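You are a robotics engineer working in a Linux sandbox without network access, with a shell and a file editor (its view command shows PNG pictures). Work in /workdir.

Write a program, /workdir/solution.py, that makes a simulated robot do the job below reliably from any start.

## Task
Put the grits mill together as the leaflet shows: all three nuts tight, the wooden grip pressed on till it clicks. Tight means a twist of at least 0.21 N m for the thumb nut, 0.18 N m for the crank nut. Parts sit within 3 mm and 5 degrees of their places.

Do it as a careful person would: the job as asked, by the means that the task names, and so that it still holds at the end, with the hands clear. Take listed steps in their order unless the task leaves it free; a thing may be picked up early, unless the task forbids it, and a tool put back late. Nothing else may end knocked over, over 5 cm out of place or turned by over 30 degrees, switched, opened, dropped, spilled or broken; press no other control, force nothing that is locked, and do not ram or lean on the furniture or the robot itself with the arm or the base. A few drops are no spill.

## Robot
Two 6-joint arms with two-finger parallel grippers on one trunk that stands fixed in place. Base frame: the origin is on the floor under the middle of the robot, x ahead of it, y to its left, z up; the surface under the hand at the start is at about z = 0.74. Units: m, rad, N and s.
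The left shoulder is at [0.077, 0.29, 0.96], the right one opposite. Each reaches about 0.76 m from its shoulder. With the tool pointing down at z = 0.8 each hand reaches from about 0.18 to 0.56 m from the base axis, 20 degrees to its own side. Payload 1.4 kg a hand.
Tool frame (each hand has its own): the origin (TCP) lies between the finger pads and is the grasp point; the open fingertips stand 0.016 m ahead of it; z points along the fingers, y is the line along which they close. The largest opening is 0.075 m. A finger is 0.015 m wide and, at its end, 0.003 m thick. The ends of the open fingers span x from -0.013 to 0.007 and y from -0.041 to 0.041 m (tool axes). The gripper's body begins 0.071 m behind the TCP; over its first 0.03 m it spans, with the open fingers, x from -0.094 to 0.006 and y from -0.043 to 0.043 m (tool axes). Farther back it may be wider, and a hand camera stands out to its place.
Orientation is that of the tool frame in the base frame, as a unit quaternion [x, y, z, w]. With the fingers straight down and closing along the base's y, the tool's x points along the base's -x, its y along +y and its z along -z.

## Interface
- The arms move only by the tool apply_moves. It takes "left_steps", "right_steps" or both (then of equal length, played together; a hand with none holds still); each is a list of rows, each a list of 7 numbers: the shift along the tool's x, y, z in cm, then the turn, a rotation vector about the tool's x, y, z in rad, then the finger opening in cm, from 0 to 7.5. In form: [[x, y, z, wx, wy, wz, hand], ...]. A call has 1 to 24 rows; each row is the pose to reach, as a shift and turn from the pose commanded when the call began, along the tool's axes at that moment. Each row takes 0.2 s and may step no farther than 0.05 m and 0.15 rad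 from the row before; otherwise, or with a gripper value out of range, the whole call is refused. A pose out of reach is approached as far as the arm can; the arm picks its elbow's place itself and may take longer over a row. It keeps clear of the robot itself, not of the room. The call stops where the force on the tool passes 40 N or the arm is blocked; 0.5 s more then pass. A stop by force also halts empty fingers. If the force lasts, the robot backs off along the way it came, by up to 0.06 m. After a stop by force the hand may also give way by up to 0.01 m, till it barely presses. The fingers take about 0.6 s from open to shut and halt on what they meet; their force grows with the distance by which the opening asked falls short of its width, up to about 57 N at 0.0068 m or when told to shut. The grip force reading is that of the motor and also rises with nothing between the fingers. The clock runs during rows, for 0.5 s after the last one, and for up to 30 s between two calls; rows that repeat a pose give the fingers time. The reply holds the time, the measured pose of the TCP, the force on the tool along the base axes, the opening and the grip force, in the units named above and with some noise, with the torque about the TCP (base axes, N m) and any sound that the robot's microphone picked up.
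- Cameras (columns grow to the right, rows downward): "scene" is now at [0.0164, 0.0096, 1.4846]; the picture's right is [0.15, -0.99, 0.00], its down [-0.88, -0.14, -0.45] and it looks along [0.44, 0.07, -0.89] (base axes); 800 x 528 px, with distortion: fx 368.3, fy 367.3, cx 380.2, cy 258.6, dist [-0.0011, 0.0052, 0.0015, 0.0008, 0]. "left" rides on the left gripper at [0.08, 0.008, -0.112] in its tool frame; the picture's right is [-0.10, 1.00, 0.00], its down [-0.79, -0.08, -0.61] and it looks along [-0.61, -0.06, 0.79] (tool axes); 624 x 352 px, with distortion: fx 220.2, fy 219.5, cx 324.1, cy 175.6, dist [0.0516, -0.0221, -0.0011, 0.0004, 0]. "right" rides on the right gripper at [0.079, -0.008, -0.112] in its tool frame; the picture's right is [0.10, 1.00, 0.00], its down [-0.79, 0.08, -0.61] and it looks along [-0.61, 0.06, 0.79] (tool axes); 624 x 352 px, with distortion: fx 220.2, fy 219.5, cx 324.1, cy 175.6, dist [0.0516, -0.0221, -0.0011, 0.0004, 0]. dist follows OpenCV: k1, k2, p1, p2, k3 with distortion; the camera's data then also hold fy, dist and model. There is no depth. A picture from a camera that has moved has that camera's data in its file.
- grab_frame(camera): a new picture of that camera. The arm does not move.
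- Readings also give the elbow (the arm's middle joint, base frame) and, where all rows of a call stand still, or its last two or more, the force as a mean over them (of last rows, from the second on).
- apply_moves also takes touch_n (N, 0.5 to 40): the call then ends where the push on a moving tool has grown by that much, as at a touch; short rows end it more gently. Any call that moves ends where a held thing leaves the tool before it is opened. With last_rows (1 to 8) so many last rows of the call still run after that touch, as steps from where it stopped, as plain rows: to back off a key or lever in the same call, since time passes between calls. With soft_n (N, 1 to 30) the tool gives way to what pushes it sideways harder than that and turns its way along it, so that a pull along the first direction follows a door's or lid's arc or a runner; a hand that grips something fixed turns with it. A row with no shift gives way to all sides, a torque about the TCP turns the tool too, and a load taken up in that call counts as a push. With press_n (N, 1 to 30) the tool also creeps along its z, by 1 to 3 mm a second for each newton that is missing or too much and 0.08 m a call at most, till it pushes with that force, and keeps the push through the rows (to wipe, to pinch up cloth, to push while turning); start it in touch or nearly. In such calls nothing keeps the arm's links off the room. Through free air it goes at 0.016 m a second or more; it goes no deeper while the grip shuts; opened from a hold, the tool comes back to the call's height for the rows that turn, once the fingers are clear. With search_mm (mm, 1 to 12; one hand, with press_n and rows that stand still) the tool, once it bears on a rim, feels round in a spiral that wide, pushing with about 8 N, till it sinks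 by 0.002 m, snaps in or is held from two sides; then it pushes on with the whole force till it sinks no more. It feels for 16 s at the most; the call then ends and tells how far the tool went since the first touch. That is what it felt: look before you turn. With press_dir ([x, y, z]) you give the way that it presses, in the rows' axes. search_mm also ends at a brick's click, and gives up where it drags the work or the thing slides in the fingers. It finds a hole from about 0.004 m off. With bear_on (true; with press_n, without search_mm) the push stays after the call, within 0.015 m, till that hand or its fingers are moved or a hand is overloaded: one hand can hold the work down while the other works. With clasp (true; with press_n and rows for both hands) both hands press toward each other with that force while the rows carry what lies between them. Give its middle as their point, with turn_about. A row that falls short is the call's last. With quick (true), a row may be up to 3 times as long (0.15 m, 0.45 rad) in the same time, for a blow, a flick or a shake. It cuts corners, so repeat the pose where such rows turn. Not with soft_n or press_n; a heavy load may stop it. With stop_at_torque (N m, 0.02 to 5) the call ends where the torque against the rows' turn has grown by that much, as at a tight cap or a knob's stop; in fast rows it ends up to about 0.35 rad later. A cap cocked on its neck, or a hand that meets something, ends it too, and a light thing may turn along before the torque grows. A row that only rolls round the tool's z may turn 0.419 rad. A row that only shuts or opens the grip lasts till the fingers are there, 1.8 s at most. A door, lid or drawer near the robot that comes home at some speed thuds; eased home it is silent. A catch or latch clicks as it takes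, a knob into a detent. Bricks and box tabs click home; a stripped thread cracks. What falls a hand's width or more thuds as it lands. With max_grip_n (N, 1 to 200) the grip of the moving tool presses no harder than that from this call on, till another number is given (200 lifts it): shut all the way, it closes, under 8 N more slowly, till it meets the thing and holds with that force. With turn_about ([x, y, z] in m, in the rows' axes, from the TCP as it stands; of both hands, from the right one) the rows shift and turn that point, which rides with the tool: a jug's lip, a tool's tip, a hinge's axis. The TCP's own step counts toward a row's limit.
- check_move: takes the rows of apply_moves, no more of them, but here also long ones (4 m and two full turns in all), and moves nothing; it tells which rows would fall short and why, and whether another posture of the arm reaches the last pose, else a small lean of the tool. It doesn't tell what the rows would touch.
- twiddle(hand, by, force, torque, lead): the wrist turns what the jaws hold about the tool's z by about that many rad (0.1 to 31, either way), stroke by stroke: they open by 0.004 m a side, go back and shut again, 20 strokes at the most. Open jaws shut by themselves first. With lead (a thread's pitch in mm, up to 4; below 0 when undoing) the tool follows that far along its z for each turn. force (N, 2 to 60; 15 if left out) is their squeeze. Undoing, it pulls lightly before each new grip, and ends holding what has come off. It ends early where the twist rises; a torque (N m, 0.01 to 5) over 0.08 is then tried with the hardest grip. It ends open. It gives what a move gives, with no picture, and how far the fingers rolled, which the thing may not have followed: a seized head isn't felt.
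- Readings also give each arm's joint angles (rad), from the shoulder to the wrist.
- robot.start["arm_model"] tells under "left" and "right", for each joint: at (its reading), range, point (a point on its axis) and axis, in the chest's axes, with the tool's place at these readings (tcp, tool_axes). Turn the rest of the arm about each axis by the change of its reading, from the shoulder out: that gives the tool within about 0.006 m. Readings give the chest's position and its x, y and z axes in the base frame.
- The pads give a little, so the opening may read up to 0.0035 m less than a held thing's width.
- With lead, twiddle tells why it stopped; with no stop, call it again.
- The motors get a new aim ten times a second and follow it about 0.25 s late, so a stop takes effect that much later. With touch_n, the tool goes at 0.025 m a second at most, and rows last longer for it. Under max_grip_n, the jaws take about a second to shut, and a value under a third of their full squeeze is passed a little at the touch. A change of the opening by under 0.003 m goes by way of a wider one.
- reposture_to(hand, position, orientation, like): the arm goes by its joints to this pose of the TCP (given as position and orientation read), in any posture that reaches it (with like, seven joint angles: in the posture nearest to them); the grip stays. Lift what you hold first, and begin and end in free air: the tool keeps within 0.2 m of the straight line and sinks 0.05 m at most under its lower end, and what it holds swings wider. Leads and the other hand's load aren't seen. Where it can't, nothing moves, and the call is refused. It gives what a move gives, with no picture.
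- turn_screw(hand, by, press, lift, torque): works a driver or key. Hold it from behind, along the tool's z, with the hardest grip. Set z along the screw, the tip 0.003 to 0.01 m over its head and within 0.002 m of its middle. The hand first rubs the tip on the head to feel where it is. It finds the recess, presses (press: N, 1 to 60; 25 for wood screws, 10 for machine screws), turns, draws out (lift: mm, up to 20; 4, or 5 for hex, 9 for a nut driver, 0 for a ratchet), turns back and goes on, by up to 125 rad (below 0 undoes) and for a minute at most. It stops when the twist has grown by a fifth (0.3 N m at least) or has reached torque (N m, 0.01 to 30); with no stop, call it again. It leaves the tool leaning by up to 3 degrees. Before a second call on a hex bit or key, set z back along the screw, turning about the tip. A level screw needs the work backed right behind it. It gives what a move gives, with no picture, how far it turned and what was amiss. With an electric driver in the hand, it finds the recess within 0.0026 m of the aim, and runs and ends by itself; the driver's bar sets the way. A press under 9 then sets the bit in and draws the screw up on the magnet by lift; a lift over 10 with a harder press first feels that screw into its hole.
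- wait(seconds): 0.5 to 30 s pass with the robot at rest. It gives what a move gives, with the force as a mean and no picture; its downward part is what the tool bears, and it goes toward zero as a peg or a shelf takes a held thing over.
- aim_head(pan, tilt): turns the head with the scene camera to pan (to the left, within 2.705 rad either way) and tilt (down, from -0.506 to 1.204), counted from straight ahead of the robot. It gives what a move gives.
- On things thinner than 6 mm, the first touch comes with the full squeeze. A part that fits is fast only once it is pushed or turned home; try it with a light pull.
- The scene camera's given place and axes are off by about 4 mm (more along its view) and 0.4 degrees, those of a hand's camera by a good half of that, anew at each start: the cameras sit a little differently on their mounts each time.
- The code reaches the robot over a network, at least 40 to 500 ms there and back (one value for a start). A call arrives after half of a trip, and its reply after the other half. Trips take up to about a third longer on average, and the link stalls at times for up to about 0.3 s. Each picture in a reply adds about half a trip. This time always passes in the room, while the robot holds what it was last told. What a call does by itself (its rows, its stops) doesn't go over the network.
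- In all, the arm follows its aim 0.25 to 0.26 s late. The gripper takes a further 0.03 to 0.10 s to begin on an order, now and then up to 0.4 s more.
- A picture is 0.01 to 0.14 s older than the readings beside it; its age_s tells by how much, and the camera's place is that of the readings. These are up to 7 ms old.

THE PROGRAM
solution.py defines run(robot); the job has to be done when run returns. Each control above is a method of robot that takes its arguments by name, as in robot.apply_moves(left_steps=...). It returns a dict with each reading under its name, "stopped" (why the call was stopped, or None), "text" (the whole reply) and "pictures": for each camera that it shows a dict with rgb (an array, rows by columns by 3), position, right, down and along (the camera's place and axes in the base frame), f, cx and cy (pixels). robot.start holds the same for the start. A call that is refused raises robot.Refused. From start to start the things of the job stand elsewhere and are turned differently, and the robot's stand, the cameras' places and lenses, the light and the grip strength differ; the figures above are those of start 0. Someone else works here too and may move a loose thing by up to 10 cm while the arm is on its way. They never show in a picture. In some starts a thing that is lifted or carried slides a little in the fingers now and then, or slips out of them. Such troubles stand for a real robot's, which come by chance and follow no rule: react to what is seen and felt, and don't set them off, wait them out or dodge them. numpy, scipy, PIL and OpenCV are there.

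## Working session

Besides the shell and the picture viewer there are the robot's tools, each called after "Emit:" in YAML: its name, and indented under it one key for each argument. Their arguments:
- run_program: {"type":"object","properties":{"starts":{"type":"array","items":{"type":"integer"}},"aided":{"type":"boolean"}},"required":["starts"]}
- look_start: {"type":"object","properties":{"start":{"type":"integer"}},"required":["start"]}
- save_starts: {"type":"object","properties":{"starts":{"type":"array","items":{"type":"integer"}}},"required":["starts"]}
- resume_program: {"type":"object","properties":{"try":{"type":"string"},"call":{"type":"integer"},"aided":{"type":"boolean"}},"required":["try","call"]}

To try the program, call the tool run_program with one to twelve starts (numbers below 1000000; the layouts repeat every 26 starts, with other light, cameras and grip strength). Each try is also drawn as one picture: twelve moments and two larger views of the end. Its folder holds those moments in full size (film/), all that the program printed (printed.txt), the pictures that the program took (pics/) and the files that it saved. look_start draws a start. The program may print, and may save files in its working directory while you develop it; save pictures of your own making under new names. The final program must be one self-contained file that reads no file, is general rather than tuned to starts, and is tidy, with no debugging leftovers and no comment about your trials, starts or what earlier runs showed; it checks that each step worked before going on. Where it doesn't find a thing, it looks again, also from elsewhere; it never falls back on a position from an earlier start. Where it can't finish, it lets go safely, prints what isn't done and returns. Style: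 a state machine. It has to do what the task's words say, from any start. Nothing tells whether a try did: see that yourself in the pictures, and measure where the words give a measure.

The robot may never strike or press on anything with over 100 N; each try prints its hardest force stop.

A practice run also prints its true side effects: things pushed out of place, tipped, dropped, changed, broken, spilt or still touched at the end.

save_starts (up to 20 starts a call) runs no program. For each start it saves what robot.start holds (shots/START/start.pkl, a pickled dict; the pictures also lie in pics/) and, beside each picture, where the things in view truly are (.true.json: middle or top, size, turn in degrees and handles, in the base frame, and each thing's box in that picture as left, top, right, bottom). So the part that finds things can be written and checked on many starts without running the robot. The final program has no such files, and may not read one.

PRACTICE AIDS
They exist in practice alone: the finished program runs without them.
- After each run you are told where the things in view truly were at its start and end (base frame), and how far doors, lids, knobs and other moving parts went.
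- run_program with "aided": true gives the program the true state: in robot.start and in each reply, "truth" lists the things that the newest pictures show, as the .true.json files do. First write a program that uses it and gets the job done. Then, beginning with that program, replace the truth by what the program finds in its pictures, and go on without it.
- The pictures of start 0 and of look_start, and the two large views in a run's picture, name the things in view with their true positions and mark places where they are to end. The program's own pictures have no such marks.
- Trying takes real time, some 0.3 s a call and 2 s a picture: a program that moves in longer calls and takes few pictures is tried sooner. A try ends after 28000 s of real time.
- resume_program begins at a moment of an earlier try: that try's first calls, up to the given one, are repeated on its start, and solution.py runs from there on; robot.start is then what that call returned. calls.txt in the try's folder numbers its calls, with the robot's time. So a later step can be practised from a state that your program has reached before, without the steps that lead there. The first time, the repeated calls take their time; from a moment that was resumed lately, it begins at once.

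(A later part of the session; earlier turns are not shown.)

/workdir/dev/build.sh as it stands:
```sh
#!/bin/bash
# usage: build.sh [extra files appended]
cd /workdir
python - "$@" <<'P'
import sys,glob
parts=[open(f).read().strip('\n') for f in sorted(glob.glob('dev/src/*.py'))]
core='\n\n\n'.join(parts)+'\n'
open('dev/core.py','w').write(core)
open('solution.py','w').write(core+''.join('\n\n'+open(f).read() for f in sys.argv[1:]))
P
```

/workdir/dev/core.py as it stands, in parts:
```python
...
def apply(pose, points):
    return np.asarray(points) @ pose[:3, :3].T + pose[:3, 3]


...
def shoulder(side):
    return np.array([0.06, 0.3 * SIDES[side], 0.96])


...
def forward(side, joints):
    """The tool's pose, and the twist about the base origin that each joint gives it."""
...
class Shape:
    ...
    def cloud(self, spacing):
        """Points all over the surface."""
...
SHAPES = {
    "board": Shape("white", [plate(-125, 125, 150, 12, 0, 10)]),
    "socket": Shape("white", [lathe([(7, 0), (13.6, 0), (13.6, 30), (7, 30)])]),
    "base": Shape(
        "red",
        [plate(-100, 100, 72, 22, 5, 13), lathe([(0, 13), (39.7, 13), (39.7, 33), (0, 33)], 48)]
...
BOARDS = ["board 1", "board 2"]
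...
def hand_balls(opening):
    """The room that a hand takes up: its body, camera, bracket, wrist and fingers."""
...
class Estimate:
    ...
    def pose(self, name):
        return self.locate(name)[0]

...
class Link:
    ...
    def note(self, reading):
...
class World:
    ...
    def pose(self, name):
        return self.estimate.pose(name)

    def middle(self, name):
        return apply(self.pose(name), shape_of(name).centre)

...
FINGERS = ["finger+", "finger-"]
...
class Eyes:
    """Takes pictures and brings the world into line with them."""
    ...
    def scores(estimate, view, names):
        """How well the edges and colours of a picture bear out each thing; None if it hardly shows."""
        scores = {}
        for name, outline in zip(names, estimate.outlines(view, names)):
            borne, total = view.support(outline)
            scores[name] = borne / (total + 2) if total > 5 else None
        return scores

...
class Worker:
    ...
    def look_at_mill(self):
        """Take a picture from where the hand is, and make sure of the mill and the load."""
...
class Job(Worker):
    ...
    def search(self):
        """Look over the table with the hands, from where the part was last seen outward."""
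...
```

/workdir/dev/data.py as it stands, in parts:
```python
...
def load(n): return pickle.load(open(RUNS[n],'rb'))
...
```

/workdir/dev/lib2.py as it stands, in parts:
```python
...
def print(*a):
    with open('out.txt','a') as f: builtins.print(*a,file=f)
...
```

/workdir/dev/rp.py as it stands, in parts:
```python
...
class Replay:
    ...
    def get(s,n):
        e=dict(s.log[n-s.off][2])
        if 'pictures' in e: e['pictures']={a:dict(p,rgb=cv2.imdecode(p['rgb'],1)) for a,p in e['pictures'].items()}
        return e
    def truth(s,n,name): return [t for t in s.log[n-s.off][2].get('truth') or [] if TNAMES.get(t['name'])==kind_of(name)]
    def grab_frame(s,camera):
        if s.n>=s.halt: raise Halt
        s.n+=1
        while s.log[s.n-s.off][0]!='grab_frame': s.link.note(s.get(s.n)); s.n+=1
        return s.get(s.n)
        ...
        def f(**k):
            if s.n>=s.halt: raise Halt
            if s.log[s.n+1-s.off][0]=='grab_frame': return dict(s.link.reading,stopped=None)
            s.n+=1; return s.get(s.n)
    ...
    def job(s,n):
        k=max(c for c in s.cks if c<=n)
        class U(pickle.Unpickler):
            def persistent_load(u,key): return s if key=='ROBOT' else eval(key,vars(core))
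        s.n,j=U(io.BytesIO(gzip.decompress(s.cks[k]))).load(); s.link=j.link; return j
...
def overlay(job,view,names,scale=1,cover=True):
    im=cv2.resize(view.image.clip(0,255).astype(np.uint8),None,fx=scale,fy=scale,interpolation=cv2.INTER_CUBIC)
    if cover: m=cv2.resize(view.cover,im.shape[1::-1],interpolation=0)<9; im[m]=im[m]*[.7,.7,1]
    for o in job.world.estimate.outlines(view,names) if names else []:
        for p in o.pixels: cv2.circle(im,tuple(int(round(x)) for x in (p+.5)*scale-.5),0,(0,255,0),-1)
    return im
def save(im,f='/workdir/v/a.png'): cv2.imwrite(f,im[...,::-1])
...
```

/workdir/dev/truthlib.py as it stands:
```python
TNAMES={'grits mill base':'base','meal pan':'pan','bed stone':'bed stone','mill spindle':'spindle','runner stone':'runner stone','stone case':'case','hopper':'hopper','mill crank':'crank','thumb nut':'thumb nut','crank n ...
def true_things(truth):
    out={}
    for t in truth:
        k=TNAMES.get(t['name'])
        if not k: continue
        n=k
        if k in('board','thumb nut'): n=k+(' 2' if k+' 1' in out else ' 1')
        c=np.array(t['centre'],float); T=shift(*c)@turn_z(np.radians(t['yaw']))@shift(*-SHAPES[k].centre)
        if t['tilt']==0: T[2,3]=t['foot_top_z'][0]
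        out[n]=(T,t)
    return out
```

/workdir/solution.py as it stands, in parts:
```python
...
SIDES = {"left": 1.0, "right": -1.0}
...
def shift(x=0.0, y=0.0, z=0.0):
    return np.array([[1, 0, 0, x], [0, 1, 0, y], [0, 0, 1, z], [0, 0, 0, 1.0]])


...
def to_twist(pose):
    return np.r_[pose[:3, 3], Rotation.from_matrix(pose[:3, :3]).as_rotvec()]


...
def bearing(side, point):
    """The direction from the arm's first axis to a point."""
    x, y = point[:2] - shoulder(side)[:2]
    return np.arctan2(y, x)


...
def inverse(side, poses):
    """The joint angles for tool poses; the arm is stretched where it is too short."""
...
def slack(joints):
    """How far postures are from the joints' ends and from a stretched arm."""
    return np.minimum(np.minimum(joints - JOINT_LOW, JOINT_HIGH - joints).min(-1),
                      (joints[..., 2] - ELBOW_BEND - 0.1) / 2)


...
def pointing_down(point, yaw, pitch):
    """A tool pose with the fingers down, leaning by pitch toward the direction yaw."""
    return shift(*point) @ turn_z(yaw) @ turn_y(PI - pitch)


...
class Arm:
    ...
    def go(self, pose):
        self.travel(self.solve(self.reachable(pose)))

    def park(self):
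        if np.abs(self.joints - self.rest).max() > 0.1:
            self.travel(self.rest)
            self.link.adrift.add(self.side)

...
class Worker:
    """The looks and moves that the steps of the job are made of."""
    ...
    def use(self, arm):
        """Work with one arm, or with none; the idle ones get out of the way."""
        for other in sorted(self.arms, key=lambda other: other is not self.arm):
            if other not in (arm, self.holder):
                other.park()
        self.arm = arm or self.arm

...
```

```bash
cd /workdir/runs; tail -75 020_start140/out.txt | grep -v "^  land\|^   mill" | cut -c1-190 | sed 's/out of reach, approached as far as the arm can//; s/the arm would meet the robot.s body/BODY/' | tail -52
```

```text
#349 t787 cpu94 FIND thumb nut 2
  look 353 r bae68 e[0. 2. 0.] tilt 15/16 yaw 0/36
  rec 353 r thumb nut 2 True e[0. 2. 0.] tilt 17/16 yaw 1/36
#353 t795 cpu95 PICK thumb nut 2
  plan left 0.6 False [ 40.6 -11.6  75. ]
  look 359 l th265 e[0. 2. 0.] tilt 16/16 yaw 1/36
  ! 361 left hand : row 3 (row 3: BODY; short by 0.008 m and 0.0 rad)
>>> thumb nut 2: the left arm stopped: out of reach
#361 t828 cpu107 RECOVER thumb nut 2
  released e[0. 2. 0.] tilt 16/16 yaw 1/36
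#363 t832 cpu107 CHOOSE thumb nut 2
#366 t842 cpu108 FIND thumb nut 2
  look 370 r bae68 rue38 spe44 e[0. 2. 0.] tilt 16/16 yaw 1/36
  rec 370 r thumb nut 2 True e[1. 2. 0.] tilt 18/16 yaw 1/36
#370 t850 cpu109 PICK thumb nut 2
  plan left 0.6 False [ 40.6 -11.6  75. ]
  look 376 l th269 e[1. 2. 0.] tilt 16/16 yaw 1/36
  ! 378 left hand : row 2 (row 2: BODY; short by 0.004 m and 0.0 rad)
>>> thumb nut 2: the left arm stopped: out of reach
#378 t882 cpu120 RECOVER thumb nut 2
  released e[1. 2. 0.] tilt 16/16 yaw 1/36
#380 t885 cpu120 CHOOSE thumb nut 2
#383 t894 cpu120 FIND thumb nut 2
  look 387 r bae61 e[1. 2. 0.] tilt 16/16 yaw 1/36
  rec 387 r thumb nut 2 True e[0. 2. 0.] tilt 15/16 yaw 1/36
#387 t902 cpu121 PICK thumb nut 2
  plan left 0.6 False [ 40.6 -11.6  75. ]
  look 393 l th269 e[0. 2. 0.] tilt 15/16 yaw 1/36
  ! 395 left hand : row 3 (row 3: BODY; short by 0.003 m and 0.0 rad)
>>> thumb nut 2: the left arm stopped: out of reach
#395 t937 cpu134 RECOVER thumb nut 2
  released e[0. 2. 0.] tilt 15/16 yaw 1/36
#397 t940 cpu134 CHOOSE thumb nut 2
#400 t949 cpu135 FIND thumb nut 2
  look 404 r bae43 e[0. 2. 0.] tilt 15/16 yaw 1/36
  rec 404 r thumb nut 2 True e[0. 2. 0.] tilt 17/16 yaw -0/36
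#404 t957 cpu136 PICK thumb nut 2
  plan left 0.6 False [ 40.6 -11.6  75. ]
  look 410 l th269 e[0. 2. 0.] tilt 15/16 yaw -0/36
  ! 412 left hand : row 3 (row 3: BODY; short by 0.003 m and 0.0 rad)
>>> thumb nut 2: the left arm stopped: out of reach
#412 t992 cpu150 RECOVER thumb nut 2
  released e[0. 2. 0.] tilt 15/16 yaw -0/36
#414 t996 cpu150 CHOOSE thumb nut 2
#417 t1005 cpu150 FIND thumb nut 2
  look 421 r bae68 spe43 e[0. 2. 0.] tilt 15/16 yaw -0/36
  rec 421 r thumb nut 2 True e[1. 2. 0.] tilt 18/16 yaw -0/36
#421 t1013 cpu152 PICK thumb nut 2
  plan left 0.6 False [ 40.6 -11.6  75. ]
  look 427 l th272 e[1. 2. 0.] tilt 16/16 yaw -0/36
  ! 429 left hand : row 2 (row 2: BODY; short by 0.01 m and 0.017 rad)
>>> thumb nut 2: the left arm stopped: out of reach
```

View /workdir/runs/020_start140/film.png

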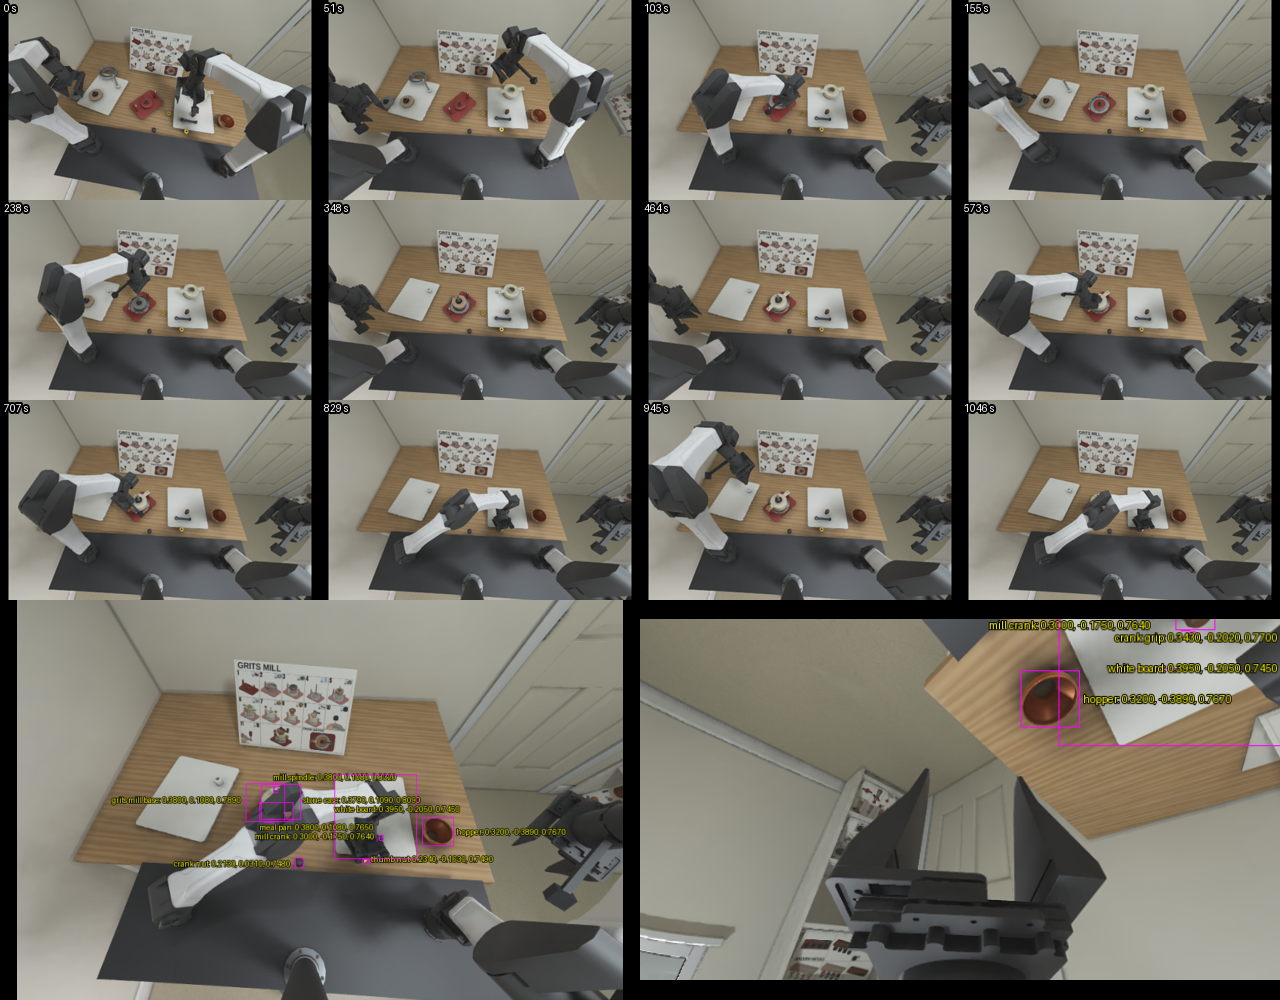

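```bash
cd /workdir; grep -h "BODY\|robot's body" runs/020_*/out.txt | sed 's/out of reach, approached as far as the arm can//; s/the arm would meet the robot.s body/BODY/' | cut -c1-120; grep -h "out of reach" runs/020_start138/out.txt | cut -c1-200; cp solution.py /tmp/sol_keep.py; cat > dev/pr7.py <<'E'
import pickle
def run(robot):
    w=Worker(robot); w.use(None); rng=np.random.default_rng(0); out=[]
    for arm in w.arms:
        s=SIDES[arm.side]
        arm.opening=0.04; arm.go(pointing_down((0.36,0.15*s,0.95),-0.4*s,0.1))
        for k in range(170):
            for _ in range(1000):
                y=s*(rng.uniform(-0.2,0.5) if k%2 else rng.uniform(0.2,0.42)); z=rng.uniform(0.752,0.78) if k%3 else rng.uniform(0.78,0.88)
                p=np.array([0.33,y,z]); yaw=bearing(arm.side,np.array([.2,y,0]))+rng.uniform(-1.9,1.9)*(1 if k%2 else .4); pitch=rng.uniform(-0.8,0.5)
                A=pointing_down(p,yaw,pitch); B=shift(-0.2)@A
                if min(slack(inverse(arm.side,T)) for T in (A,shift(-.1)@A,shift(-.17)@A))>0.08: break
            rows=[np.r_[100*t[:3],t[3:],4.0].tolist() for t in (to_twist(inv(arm.aim)@T) for T in (A,B))]
            try: text=robot.check_move(**{arm.side+'_steps':rows})['text']
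            except robot.Refused as e: text='REF '+str(e)
            out.append((arm.side,A,B,text))
        arm.park()
    pickle.dump(out,open('probe.pkl','wb'))
    for o in out[:2]: print(o[3][:500])
E
dev/build.sh dev/pr7.py
```

```text
  ! 86 left hand : row 5 (row 5: BODY; short by 0.003 m and 0.0 rad)
  ! 344 left hand : row 4 (row 4: BODY; short by 0.005 m and 0.0 rad)
  ! 361 left hand : row 3 (row 3: BODY; short by 0.008 m and 0.0 rad)
  ! 378 left hand : row 2 (row 2: BODY; short by 0.004 m and 0.0 rad)
  ! 395 left hand : row 3 (row 3: BODY; short by 0.003 m and 0.0 rad)
  ! 412 left hand : row 3 (row 3: BODY; short by 0.003 m and 0.0 rad)
  ! 429 left hand : row 2 (row 2: BODY; short by 0.01 m and 0.017 rad)
  ! 612 right hand : row 4 (row 4: BODY; short by 0.004 m and 0.0 rad)
  ! 623 right hand : row 3 (row 3: BODY; short by 0.005 m and 0.0 rad)
  ! 633 right hand : row 2 (row 2: BODY; short by 0.011 m and 0.0 rad)
  ! 643 right hand : row 1 (row 1: BODY; short by 0.003 m and 0.017 rad)
  ! 86 left hand out of reach, approached as far as the arm can: row 5 (row 5: the arm would meet the robot's body; short by 0.003 m and 0.0 rad)
>>> base: the left arm stopped: out of reach
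```

Emit:
run_program:
  starts: [0]
  aided: true

```text
start 0: the program ran to its end; ended at 58 s after 356 calls; force stops 0; side effects: none; picture: runs/021_start0/film.png
truly, at the start (base frame, m): grits mill base middle [0.347, 0.074, 0.789], turned -34.0 degrees; meal pan middle [0.474, 0.516, 0.761], turned 105.0 degrees; bed stone middle [0.317, 0.49, 0.767], turned 29.0 degrees; mill spindle middle [0.474, 0.313, 0.821], turned -89.0 degrees; runner stone middle [0.277, 0.324, 0.769], turned -77.0 degrees; stone case middle [0.483, -0.205, 0.779], turned -90.0 degrees; hopper middle [0.361, -0.27, 0.777], turned 153.0 degrees; mill crank middle [0.246, -0.216, 0.764], turned -89.0 degrees; thumb nut middle [0.344, -0.382, 0.747], turned 30.0 degrees; thumb nut middle [0.57, -0.164, 0.747], turned -134.0 degrees; crank nut middle [0.212, -0.122, 0.748], turned 1.0 degrees; crank grip middle [0.271, -0.326, 0.77], turned 6.0 degrees; white board middle [0.395, -0.205, 0.745], turned -90.0 degrees; white board middle [0.402, 0.392, 0.76], turned -89.0 degrees; leaflet middle [0.734, 0.133, 0.873], turned -82.0 degrees
truly, at the end (base frame, m): grits mill base middle [0.347, 0.074, 0.789], turned -34.0 degrees; meal pan middle [0.474, 0.516, 0.761], turned 105.0 degrees; bed stone middle [0.317, 0.49, 0.767], turned 29.0 degrees; mill spindle middle [0.474, 0.313, 0.821], turned -89.0 degrees; runner stone middle [0.277, 0.324, 0.769], turned -77.0 degrees; stone case middle [0.483, -0.205, 0.779], turned -90.0 degrees; hopper middle [0.361, -0.27, 0.777], turned 153.0 degrees; mill crank middle [0.246, -0.216, 0.764], turned -89.0 degrees; thumb nut middle [0.344, -0.382, 0.747], turned 30.0 degrees; thumb nut middle [0.57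, -0.164, 0.747], turned -134.0 degrees; crank nut middle [0.212, -0.122, 0.748], turned 1.0 degrees; crank grip middle [0.271, -0.326, 0.77], turned 6.0 degrees; white board middle [0.402, 0.392, 0.76], turned -89.0 degrees; white board middle [0.395, -0.205, 0.745], turned -90.0 degrees
left hand would fall short: row 2 (row 2: the arm would meet the robot's body; short by 0.093 m and 0.0 rad; no clear posture reaches the last pose from here)
left hand would fall short: row 2 (row 2: the arm would meet the robot's body; short by 0.041 m and 0.0 rad; no clear posture reaches the last pose from here)
```

```bash
cd /workdir/dev; cat > t_p.py <<'E'
from rp import *
import re
D=[]
for side,A,B,text in pickle.load(open('/workdir/runs/021_start0/probe.pkl','rb')):
    m=re.search(r"row 2: the arm would meet the robot's body; short by ([0-9.]+) m and ([0-9.]+)",text)
    if m and 'row 1' not in text and float(m[2])<.01: D.append((side,shift(float(m[1]))@B))
def parts(side,T):
    B=hand_balls(.04); P=apply(T,B[:,:3]); x,y,z=P.T
    g=np.hypot(np.hypot(np.maximum(x-.16,0),z-np.clip(z,.797,.859)),np.maximum(abs(y)-.46,0))-B[:,3]
    q=inverse(side,T); u=np.array([np.sin(q[1])*np.cos(q[0]),np.sin(q[1])*np.sin(q[0])*-SIDES[side],np.cos(q[1])]); o=P-shoulder(side); own=norm(o-np.clip(o@u,0,.264)[:,None]*u,axis=1)-B[:,3]
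    return g,own,B,P,q
if __name__=='__main__':
    print(len(D)); G={}
    for side,T in D:
        g,own,B,P,q=parts(side,T); i=g.argmin(); b=B[i]
        k='cam' if b[0]>.06 else 'bar' if b[0]>.01 else 'finger' if b[2]>-.065 else 'body' if b[2]>-.1 else 'wrist'
        k+='' if k in('cam','bar') else '-back' if b[0]<-.06 else '-front' if b[0]>-.02 else '-mid'
        if own.min()<.085: G.setdefault('own',[]).append(f'{own.min()*1000:.0f}/{g[i]*1000:.0f}')
        else: G.setdefault(k,[]).append(round(g[i]*1000))
    for k in G: print(k,*sorted(G[k]))
E
python t_p.py
```

```text
328
own 39/5 40/12 40/5 48/5 49/6 52/36 53/3 54/30 54/5 55/15 55/3 55/59 55/7 56/24 57/12 57/31 58/10 58/18 58/19 58/42 59/22 59/39 59/8 60/27 60/34 60/4 60/45 60/46 60/7 60/71 61/10 61/28 61/6 61/6 61/63 61/70 61/9 62/6 62/73 63/53 64/57 64/61 64/9 65/6 66/6 66/8 67/-11 67/7 67/7 68/13 68/5 68/6 68/7 69/5 70/5 70/6 70/7 70/7 71/11 71/7 71/8 71/9 72/6 72/7 73/7 73/7 74/4 74/5 74/7 75/3 75/6 75/8 76/5 76/6 77/13 77/5 77/7 77/7 78/4 78/5 79/6 79/6 79/6 80/6 80/7 81/6 81/6 81/8 82/-1 82/0 82/10 82/6 82/7 83/11 83/3 83/5 83/6 83/7 83/7 83/8 84/6 84/7 84/8 85/6
finger-front -14 -11 -11 -11 -3 1 1 1 2 2 4 5 5 5 5 5 5 6 6 6 6 6 6 6 6 6 6 6 6 6 6 6 6 6 6 6 6 6 6 6 6 6 7 7 7 7 7 7 7 7 7 7 7 7 7 7 7 7 7 7 7 7 7 7 7 7 7 7 8 8 8 8 8 8 8 8 8 8 8 8 8 8 9 9 9 9 9 9 10
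cam -21 -18 -18 -17 -16 -15 -14 -13 -13 -12 -11 -10 -10 -10 -9 -9 -9 -8 -8 -7 -7 -7 -7 -7 -7 -7 -6 -6 -5 -5 -5 -5 -3 -3 -3 -3 -2 -2 -2 -1 -1 -1 0 0 1 1 2 6 7
body-front -17 -16 -14 -12 -9 -8 -8 -7 -6 -6 -5 -4 -4 -3 -3 -2 -2 -2 -2 -2 -2 -1 0 0 0 0 1 2 3 3 4 4 4 4 4 4 5 5 5 5 6 6 6 6 7 7 7
finger-back -13 -6 -6 -4 3 3 5 5 6
body-back -17 -13 -12 -11 -9 -9 -9 -8 -5 -5 -3 -3 -2 1 1 4
body-mid -20 -14 -10 -6 2
finger-mid -12 -10 -8 -2 -1 0 3
wrist-mid -17 -11
```

```bash
cd /workdir/dev; cat > /tmp/a.py <<'E'
import sys; sys.path[:0]=['/workdir/dev']
from t_p import *
S=4; im=np.full((180*S,140*S,3),255,np.uint8)
F=np.vstack([apply(shift(y=w*.02),SHAPES[n].cloud(.002)) for n,w in zip(FINGERS,(1,-1))])
px=lambda P:((P[:,0]-.1)*1000*S).astype(int).clip(0,140*S-1); pz=lambda P:((.91-P[:,2])*1000*S).astype(int).clip(0,180*S-1)
for side,T in D:
    if abs(T[1,3])<.4: P=apply(T,F); im[pz(P),px(P)]=0
P=np.array([[.1,0,.859],[.16,0,.797]]); cv2.rectangle(im,(0,int(pz(P)[0])),(int(px(P)[1]),int(pz(P)[1])),(255,0,0),1)
save(im)
for run,ns in (('020_start141',(612,623,633,643)),('020_start140',(344,361,429)),('020_start138',(86,))):
    r=Replay(run)
    for n in ns:
        j=r.job(n); c,k,e=r.log[n]; side='left' if 'left_steps' in k else 'right'; a=j.arm
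        T=forward(side,np.delete(e[side+'_joint angles'],2))[0]; g,own,B,P,q=parts(side,T); g2=parts(side,a.pose)[0]
        print(n,'read',T[:3,3],T[:3,2],'true',a.pose[:3,3],'aim',a.aim[:3,3],'gap',g.min().round(3),B[g.argmin()],'true',g2.min().round(3),'own',own.min().round(3),j.world.middle(j.name))
E
python /tmp/a.py
```

```text
612 read [ 0.17  -0.376  0.783] [-0.316 -0.031 -0.948] true [ 0.174 -0.374  0.784] aim [ 0.165 -0.378  0.777] gap 0.007 [ 0.002  0.024 -0.012  0.004] true 0.012 own 0.078 [ 0.166 -0.374  0.748]
623 read [ 0.166 -0.376  0.769] [-0.299 -0.046 -0.953] true [ 0.17  -0.374  0.769] aim [ 0.159 -0.378  0.757] gap 0.009 [-0.002  0.028 -0.032  0.008] true 0.012 own 0.079 [ 0.167 -0.374  0.749]
633 read [ 0.175 -0.376  0.798] [-0.316 -0.031 -0.948] true [ 0.178 -0.373  0.799] aim [ 0.166 -0.378  0.777] gap 0.007 [0.004 0.022 0.006 0.002] true 0.01 own 0.077 [ 0.166 -0.374  0.748]
643 read [ 0.173 -0.376  0.797] [-0.288 -0.011 -0.957] true [ 0.177 -0.374  0.798] aim [ 0.165 -0.379  0.775] gap 0.006 [0.003 0.023 0.001 0.003] true 0.009 own 0.075 [ 0.167 -0.374  0.749]
344 read [ 0.232 -0.186  0.773] [-0.461 -0.205 -0.863] true [ 0.244 -0.159  0.766] aim [ 0.222 -0.189  0.768] gap 0.009 [-0.082 -0.034 -0.06   0.014] true 0.027 own 0.228 [ 0.234 -0.161  0.749]
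361 read [ 0.234 -0.183  0.778] [-0.448 -0.229 -0.864] true [ 0.243 -0.155  0.77 ] aim [ 0.222 -0.184  0.755] gap 0.009 [-0.082 -0.034 -0.06   0.014] true 0.025 own 0.229 [ 0.234 -0.161  0.749]
429 read [ 0.234 -0.182  0.774] [-0.451 -0.183 -0.874] true [ 0.241 -0.16   0.815] aim [ 0.236 -0.162  0.812] gap 0.01 [-0.082 -0.034 -0.06   0.014] true 0.064 own 0.228 [ 0.235 -0.161  0.749]
86 read [0.385 0.057 0.801] [ 0.609 -0.131 -0.783] true [0.386 0.067 0.794] aim [0.293 0.077 0.771] gap 0.061 [ 0.087 -0.009 -0.121  0.021] true 0.064 own 0.213 [0.603 0.068 0.788]
```

View /workdir/v/a.png

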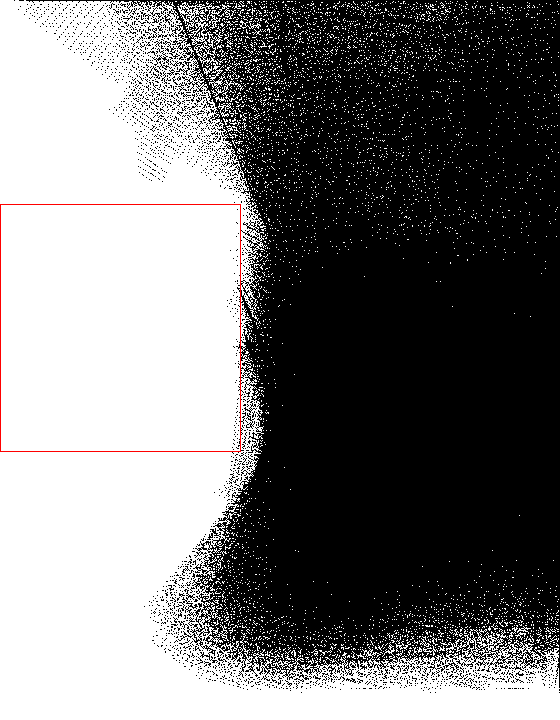

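```bash
cd /workdir/runs; for d in 020_start{146,139,138,149}; do echo == $d; awk '/^#/{on=($0~/DRAW_BASE/); if(on)print} on&&/push|drag|>>>|!/{print substr($0,1,125)}' $d/out.txt | sed 's/  */ /g; s/ e\[.*//' | head -11; done; echo; awk '/^#/{on=($0~/ case/); if(on)print} on&&!/mill|land/{print substr($0,1,125)}' 020_start139/out.txt | sed 's/  */ /g' | head -50
```

```text
== 020_start146
#48 t127 cpu42 DRAW_BASE base
 drag right 0.0 [-12. -1.]
 push [-9. -0.7 5. ] [15.5 1.2 -6.4] [18. 3.3 0.6]
 push [-11.7 -1. 5. ] [16.6 1.4 -8.1] [19.5 3.6 1.1]
 push [-14.7 -1.2 5. ] [18.1 1. -2.6] [13.3 3.5 2.4]
 ! 59 stopped in row 8 (right hand): the arm was blocked; the commanded pose is now the measured one
>>> base: the right arm stopped: stopped in row 8 (right hand): the arm was blocked; the commanded pose is now the measured o
== 020_start139
#45 t126 cpu29 DRAW_BASE base
 drag right 0.48 [-18. 5.]
 push [-8.7 2.4 5. ] [16.2 -0.7 -8.4] [16.9 -1.7 3.5]
 push [-11.1 3.1 5. ] [ 16.3 0.3 -10. ] [17.4 -3.4 3.2]
 push [-13.6 3.8 5. ] [16.8 -4.3 -5.6] [14.6 -3.8 3. ]
 push [-15.8 4.4 5. ] [19.2 -3.4 -6.3] [ 9.4 -2.2 3.3]
 ! 57 stopped in row 8 (right hand): the arm was blocked; the commanded pose is now the measured one
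>>> base: the right arm stopped: stopped in row 8 (right hand): the arm was blocked; the commanded pose is now the measured o
#64 t170 cpu32 DRAW_BASE base
 drag left 0.0 [-8. 2.]
 push [-8.7 2.2 5. ] [15.9 -3. -7. ] [12.7 -0.9 0.2]
== 020_start138
#70 t200 cpu44 DRAW_BASE base
 drag left 0.36 [-22. -0.]
 push [-9. 0. 5.] [16.7 -2.9 -8.3] [14.7 -4.4 2.1]
 push [-11.2 0. 5. ] [17.2 -0.6 -9.3] [11.1 -2.6 1.5]
 push [-12.9 0. 5. ] [17.8 -2.5 -3.2] [10.1 -2.2 1.3]
 push [-14.4 0. 5. ] [15.7 0.5 0.3] [ 6. -1.5 1.1]
 push [-15.3 0. 5. ] [13.7 1.4 0.7] [ 5.8 -1.8 1.4]
 push [-16.2 0. 5. ] [15.6 -0.6 -3.7] [ 2.8 -2.1 1.2]
 push [-16.6 0. 5. ] [16.4 0.4 -5. ] [ 4. -1.6 1.4]
 push [-17.2 0. 5. ] [17.6 -0.1 -4.8] [ 0.6 -2.1 2.2]
 ! 86 left hand out of reach, approached as far as the arm can: row 5 (row 5: the arm would meet the robot's body; short by 
== 020_start149
#25 t73 cpu18 DRAW_BASE base
 drag left 0.24 [-16. 5.]
 push [-8.6 2.7 5. ] [ 13. -5.7 -10.1] [ 14.9 -10.3 1.7]
 push [-11.1 3.5 5. ] [14.4 -5.7 -1.7] [10.6 -7.9 0.6]
 push [-12.9 4. 5. ] [16.1 -5.1 -1.5] [ 6.3 -5.4 0.8]
 push [-14. 4.4 5. ] [15.6 -5. -1.1] [ 7.3 -5.7 0.5]
 push [-15.2 4.8 5. ] [14.8 -4.8 -5.9] [ 1.5 -3.7 0.5]
 push [-15.6 4.9 5. ] [14.4 -3.6 -6.6] [ 2.4 -3.9 1.1]
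 push [-16.1 5. 5. ] [15.3 -4.7 -4.9] [ 0.8 -3.3 1. ]

#278 t603 cpu67 FIND case
#278 t603 cpu67 FIND case
 look 282 r e[2. 2. 0.] tilt 0/0 yaw 65/-115
 rec 282 r case True e[ 2. 1. -0.] tilt 0/0 yaw 65/-115
#282 t613 cpu68 PICK case
#282 t613 cpu68 PICK case
 plan right 0.36 True [40.7 7.1 78. ]
 look 284 r cae66 bae67 pan33 e[ 2. 0. -0.] tilt 0/0 yaw 65/-115
 hold case 51.7 57.8 [ 0.1 0.3 -0.6 -0.6 -3.6 -0. ] e[-1. 2. 0.] tilt 0/0 yaw 65/-115
#288 t630 cpu71 INSERT case
#288 t630 cpu71 INSERT case
 look 290 r cae25 rue10 spe3 bae24 pan4 bee4 est[ 1.1 5. 178.7] true[ 0.9 4.9 169. ] tilt 0/8 yaw -117/-113
>>> case: the base is not where it was
#290 t635 cpu72 RECOVER case
#290 t635 cpu72 RECOVER case
#291 t638 cpu72 INSERT case
#291 t638 cpu72 INSERT case
 look 293 r cae24 rue7 spe8 bae28 pan11 est[ 6.4 -19.8 177.7] true[ -0.9 1.8 168. ] tilt 0/8 yaw -117/-113
>>> case: the base is not where it was
#293 t640 cpu72 RECOVER case
#293 t640 cpu72 RECOVER case
#294 t643 cpu72 SET_DOWN case
#294 t643 cpu72 SET_DOWN case
 look 296 r cae62 bae5 e[ 1. -0. 0.] tilt 7/7 yaw -112/-112
 ! 297 stopped in row 5 (right hand): the held thing left the tool; the commanded pose is now the measured one
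>>> case: the right arm stopped: stopped in row 5 (right hand): the held thing left the tool; the commanded pose is now the m
#297 t650 cpu73 RECOVER case
#297 t650 cpu73 RECOVER case
 released e[17. 18. 2.] tilt 2/0 yaw -115/-110
#300 t655 cpu73 CHOOSE case
#300 t655 cpu73 CHOOSE case
 rec 303 s case True e[2. 1. 0.] tilt 0/0 yaw 70/-110
#303 t662 cpu75 FIND case
#303 t662 cpu75 FIND case
 look 307 r e[2. 1. 0.] tilt 0/0 yaw 70/-110
 rec 307 r case True e[2. 1. 0.] tilt 0/0 yaw 70/-110
#307 t672 cpu76 PICK case
#307 t672 cpu76 PICK case
 plan right 0.36 True [38.6 7.7 78. ]
 look 309 r cae68 e[2. 0. 0.] tilt 0/0 yaw 70/-110
 hold case 51.8 57.3 [-4. 2.5 0.3 -1.2 -7.9 -2.2] e[1. 0. 0.] tilt 0/0 yaw 70/-110
#313 t688 cpu78 INSERT case
#313 t688 cpu78 INSERT case
 look 316 r cae67 bae14 est[ 0.5 1.3 176.6] true[ -1.5 20.6 176. ] tilt 0/1 yaw -122/-121
 lower 0.081 est[ 2.9 0.6 84.2] true[-0.6 18.8 85. ] tilt 1/1 yaw -121/-121
 look 323 r cae69 pan16 spe32 bae28 est[ 2.3 0.7 84.7] true[-0.6 18.8 85. ] tilt 1/1 yaw -121/-121
 passed False est[ 0.1 -4. 77.2] true[-2.8 16.5 76. ] tilt 2/2 yaw -122/-122
 look 330 r cae70 pan21 bee29 spe19 bae30 est[ 4.9 -0. 84.6] true[ 1.6 18.8 84. ] tilt 1/1 yaw -121/-121
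 passed False est[ 3.1 -2.6 78.1] true[-0.1 17.9 77. ] tilt 2/2 yaw -121/-121
 look 338 r cae67 pan19 bee32 spe28 bae23 est[ 2.9 -0. 83.3] true[-0.1 17.9 83. ] tilt 0/0 yaw -121/-121
```

```bash
cd /workdir/dev; ./build.sh; cat > t_m.py <<'E'
from rp import *
core.print=lambda *a:None
def at(r,n):
    j=r.job(n-1); r.n=n-1; j.link.note(r.get(max(i for i in range(n) if r.log[i][0]!='grab_frame'))); j.arm=[a for a in j.arms if a.side==r.log[n][1]['camera']][0]; return j
if __name__=='__main__':
    ims=[]; V=[]; f=Eyes.look
    def g(*a): V.append(f(*a)); return V[-1]
    Eyes.look=g
    for a in sys.argv[1:]:
        run,n=a.split(':'); n=int(n); r=Replay(run if '_' in run else '020_start'+run); j=at(r,n); w=j.world; b=w.middle('base')
        try: j.look_at_mill()
        except Setback as e: print(e)
        v=V[-1]; print(a,j.state,j.name,{k:round(float(x),2) for k,x in v.scores.items() if x is not None},b,w.middle('base'),w.middle(j.name)-w.middle('base'),[np.subtract(t['centre'],u['centre']) for t in r.truth(n,j.name) for u in r.truth(n,'base')])
        v.cover[:]=9; ims.append(overlay(j,v,w.mill+[j.name]+BOARDS,1.25,False))
    while len(ims)%2: ims.append(ims[0]*0)
    save(np.vstack([np.hstack(ims[i:i+2]) for i in range(0,len(ims),2)]))
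E
python t_m.py 139:290 139:316
```

```text
the base is not where it was
139:290 State.INSERT case {'board 2': 0.47, 'finger+': 0.86, 'finger-': 0.85, 'case': 0.25, 'runner stone': 0.09, 'spindle': 0.03, 'base': 0.23, 'pan': 0.04, 'bed stone': 0.03} [0.407 0.071 0.789] [0.394 0.077 0.789] [ 0.009 -0.002  0.159] [array([-0.004,  0.003,  0.149])]
139:316 State.INSERT case {'board 1': 0.84, 'board 2': 0.8, 'runner stone': 0.49, 'case': 0.67, 'finger+': 0.86, 'finger-': 0.85, 'base': 0.13} [0.386 0.077 0.789] [0.387 0.077 0.789] [-0.     0.001  0.157] [array([-0.019,  0.008,  0.156])]
```

View /workdir/v/a.png

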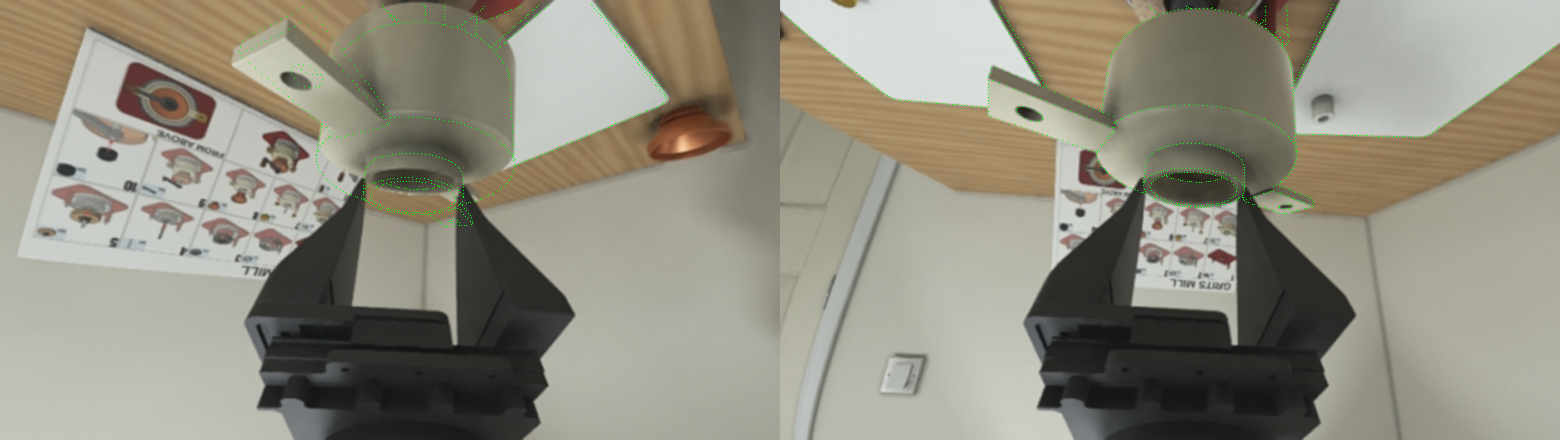

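```bash
cd /workdir/runs; for d in 020_start{148,151}; do echo == $d; awk '/^#/{on=($0~/(INSERT|LET_GO|CHECK|RECOVER|PICK) bed/); if(on)print; next} on&&/passed|lower|>>>|released|plan/{print substr($0,1,125)} on&&/look/&&k{print}' $d/out.txt | sed 's/  */ /g' | head -34; done
```

```text
== 020_start148
#97 t234 cpu53 PICK bed stone
 plan left 0.0 True [38. 6.3 77.3]
#103 t245 cpu55 INSERT bed stone
 lower 0.05 est[ 0.7 0.5 51.3] true[ 4.2 2.9 50. ] tilt 1/0 yaw -8/138
 passed False est[ 0.6 1.6 46.2] true[ 4.9 -1.2 45. ] tilt 2/2 yaw -9/137
 passed False est[ 1.4 -0.9 45.9] true[ 5.4 0.1 45. ] tilt 1/2 yaw -18/128
 passed False est[ 0.1 0.8 46.8] true[ 3.5 -0.7 45. ] tilt 2/2 yaw -26/119
 passed False est[ 0.1 0.4 45.9] true[ 4.5 -0.3 45. ] tilt 2/2 yaw -36/110
 passed False est[-3.8 -0.8 43.2] true[ 0.9 0.4 42. ] tilt 2/2 yaw -44/101
 passed False est[-0.2 -0.5 46.7] true[ 4.9 -1.2 45. ] tilt 2/2 yaw -53/92
 passed False est[-1.3 -0.7 45.5] true[ 1.3 -0.5 44. ] tilt 2/2 yaw -61/83
 passed False est[-1.4 -1.1 46. ] true[ 1.3 -0.5 44. ] tilt 2/2 yaw -70/75
 passed False est[ 1.3 -0.2 46.2] true[ 5.8 -0.8 45. ] tilt 1/1 yaw -61/84
 passed False est[ 0.8 -0.6 46.5] true[ 5.4 0.1 45. ] tilt 2/1 yaw -53/92
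 passed True est[-3.6 0.8 35.5] true[ 0. -0. 35.] tilt 1/1 yaw -45/100
 lower 0.032 est[-3.5 1.6 35.8] true[ 0. -0. 34.] tilt 1/1 yaw -45/100
#192 t393 cpu64 LET_GO bed stone
 released est[ 0. -0. 35.8] true[ 0. -0. 34.] tilt 0/0 yaw -45/100
#195 t397 cpu64 CHECK bed stone
>>> bed stone: it does not sit in its place
#200 t404 cpu66 RECOVER bed stone
 released est[-1.7 0.2 37.9] true[ 0. -0. 34.] tilt 0/0 yaw -45/100
#208 t423 cpu67 PICK bed stone
 plan right 0.0 True [38.1 6.3 77.3]
#218 t449 cpu70 INSERT bed stone
 lower 0.05 est[-0.4 -1.9 52.1] true[ 4.7 -3.4 49. ] tilt 1/0 yaw 81/135
 passed False est[-1.1 1.8 44.7] true[ 4.1 0.6 45. ] tilt 1/1 yaw 81/135
 passed False est[-2.3 -1.4 49. ] true[ 2.9 -4.2 45. ] tilt 2/1 yaw 72/125
 passed False est[-1.8 -0.3 48.7] true[ 2.1 -2.4 45. ] tilt 1/1 yaw 63/116
 passed False est[-2.2 2.2 42.4] true[ 0.9 0.4 43. ] tilt 1/1 yaw 53/106
 passed True est[ 0.8 0.3 33.6] true[ 0. -0. 34.] tilt 0/1 yaw 45/97
 lower 0.032 est[-2.2 0.3 34.7] true[ 0.4 -0.9 34. ] tilt 1/1 yaw 45/97
#260 t517 cpu74 LET_GO bed stone
 released est[-0. -0. 34.7] true[ 0. -0. 34.] tilt 1/0 yaw 45/97
== 020_start151
#110 t252 cpu34 PICK bed stone
 plan left 0.24 True [35.9 2.1 77.4]
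#116 t266 cpu36 INSERT bed stone
 lower 0.05 est[ 0.8 -1.4 50.9] true[ 0. -2. 51.] tilt 0/0 yaw -47/-151
 passed False est[ 0.1 0.9 45.4] true[-1. -1. 45.] tilt 2/1 yaw -48/-152
 passed False est[ 1.4 0. 45. ] true[-2. -2. 45.] tilt 1/1 yaw -56/-161
 passed False est[ 0.4 3.7 41.8] true[-1. -0. 43.] tilt 1/1 yaw -64/-171
 passed False est[ 1.9 0.7 44.4] true[ 0.1 -3. 45. ] tilt 2/2 yaw -73/-180
 passed False est[ 0.7 -0.5 44.2] true[-0.9 -3. 45. ] tilt 1/1 yaw -82/171
 passed False est[ 0.3 1.5 43.6] true[-2. -2. 45.] tilt 1/1 yaw -92/162
 passed False est[-0.9 0.8 43.8] true[-2.9 -3.1 45. ] tilt 1/1 yaw -100/153
 passed False est[-0.1 1.2 44.1] true[-1.9 -3. 45. ] tilt 1/1 yaw -108/145
 passed False est[ 1.6 0.3 44.8] true[ 1. 0. 45.] tilt 1/1 yaw -101/153
 passed False est[-0.2 1.2 43.2] true[-1. -0. 44.] tilt 2/1 yaw -93/161
 passed False est[-0.5 0.9 43.1] true[-1. -0. 43.] tilt 1/1 yaw -85/169
 passed False est[-0.4 1. 41.7] true[-1. -0. 41.] tilt 1/1 yaw -77/177
 passed False est[-0.4 0.3 42.3] true[-0. 1. 42.] tilt 1/1 yaw -70/-177
 passed False est[ 0. 1. 43.6] true[-1. 1. 43.] tilt 2/1 yaw -62/-169
 passed False est[ 2.1 0.7 45. ] true[ 2. -1. 46.] tilt 2/2 yaw -54/-160
 passed False est[ 1.8 2.6 43.3] true[-0. 0. 43.] tilt 1/0 yaw -63/-170
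 passed True est[ 0.8 0.6 34.5] true[ 0. -0. 34.] tilt 0/1 yaw -71/-178
 lower 0.032 est[ 0.8 0.7 34.1] true[ 0. -0. 34.] tilt 0/1 yaw -71/-178
#247 t502 cpu52 LET_GO bed stone
 released est[ 0. 0. 34.1] true[ 0. -0. 34.] tilt 0/0 yaw -71/-178
#250 t507 cpu52 CHECK bed stone
```

```bash
cd /workdir/dev; wc src/*; cat build.sh dbg.sh ed.py o.sh
```

```text
   171    821   5852 src/10_base.py
   260   1744  13585 src/20_shapes.py
   307   1798  15874 src/30_view.py
   186    904   8412 src/40_world.py
   289   1752  15969 src/45_eyes.py
   274   1564  13813 src/50_arm.py
   240   1558  13836 src/60_plan.py
   240   1328  11619 src/65_skills.py
   348   1558  15951 src/70_job.py
  2315  13027 114911 total
#!/bin/bash
# usage: build.sh [extra files appended]
cd /workdir
python - "$@" <<'P'
import sys,glob
parts=[open(f).read().strip('\n') for f in sorted(glob.glob('dev/src/*.py'))]
core='\n\n\n'.join(parts)+'\n'
open('dev/core.py','w').write(core)
open('solution.py','w').write(core+''.join('\n\n'+open(f).read() for f in sys.argv[1:]))
P
#!/bin/bash
# usage: dbg.sh [STOP-expr] [try call] [patch]
cd /workdir
python - "$@" <<'P'
import sys,pickle,base64
a=sys.argv[1:]+['']*4
ck=base64.b64encode(pickle.load(open(f'runs/{a[1]}/cks.pkl','rb'))[int(a[2])]).decode() if a[1] else ''
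open('dev/cfg.py','w').write(f'STOP={a[0] or "False"!r}\nCHECKPOINT={ck!r}\nPATCH={a[3]!r}\n')
P
dev/build.sh dev/truthlib.py dev/cfg.py dev/debug.py
def ed(f,*pairs):
    p='/workdir/dev/'+(f if '/' in f or f in('debug.py','fake.py') else 'src/'+f); s=open(p).read()
    for a,b in zip(pairs[::2],pairs[1::2]):
        assert s.count(a)==1,(f,s.count(a),a)
        s=s.replace(a,b)
    open(p,'w').write(s)
sed -e 's/  */ /g' -e 's/\. / /g' -e 's/\.\]/]/g' -e 's/\[ /[/g' -e 's/ \]/]/g' -e 's/, /,/g' -e 's/\b0\./\./g' -e 's/  */ /g' -e 's/ tilt / T/' -e 's/ yaw / Y/' -e 's/ cpu[0-9]*//' -e 's/thumb nut /tn/' -e 's/ stone//' /workdir/runs/$1/out.txt | cut -c1-${2:-400}
```

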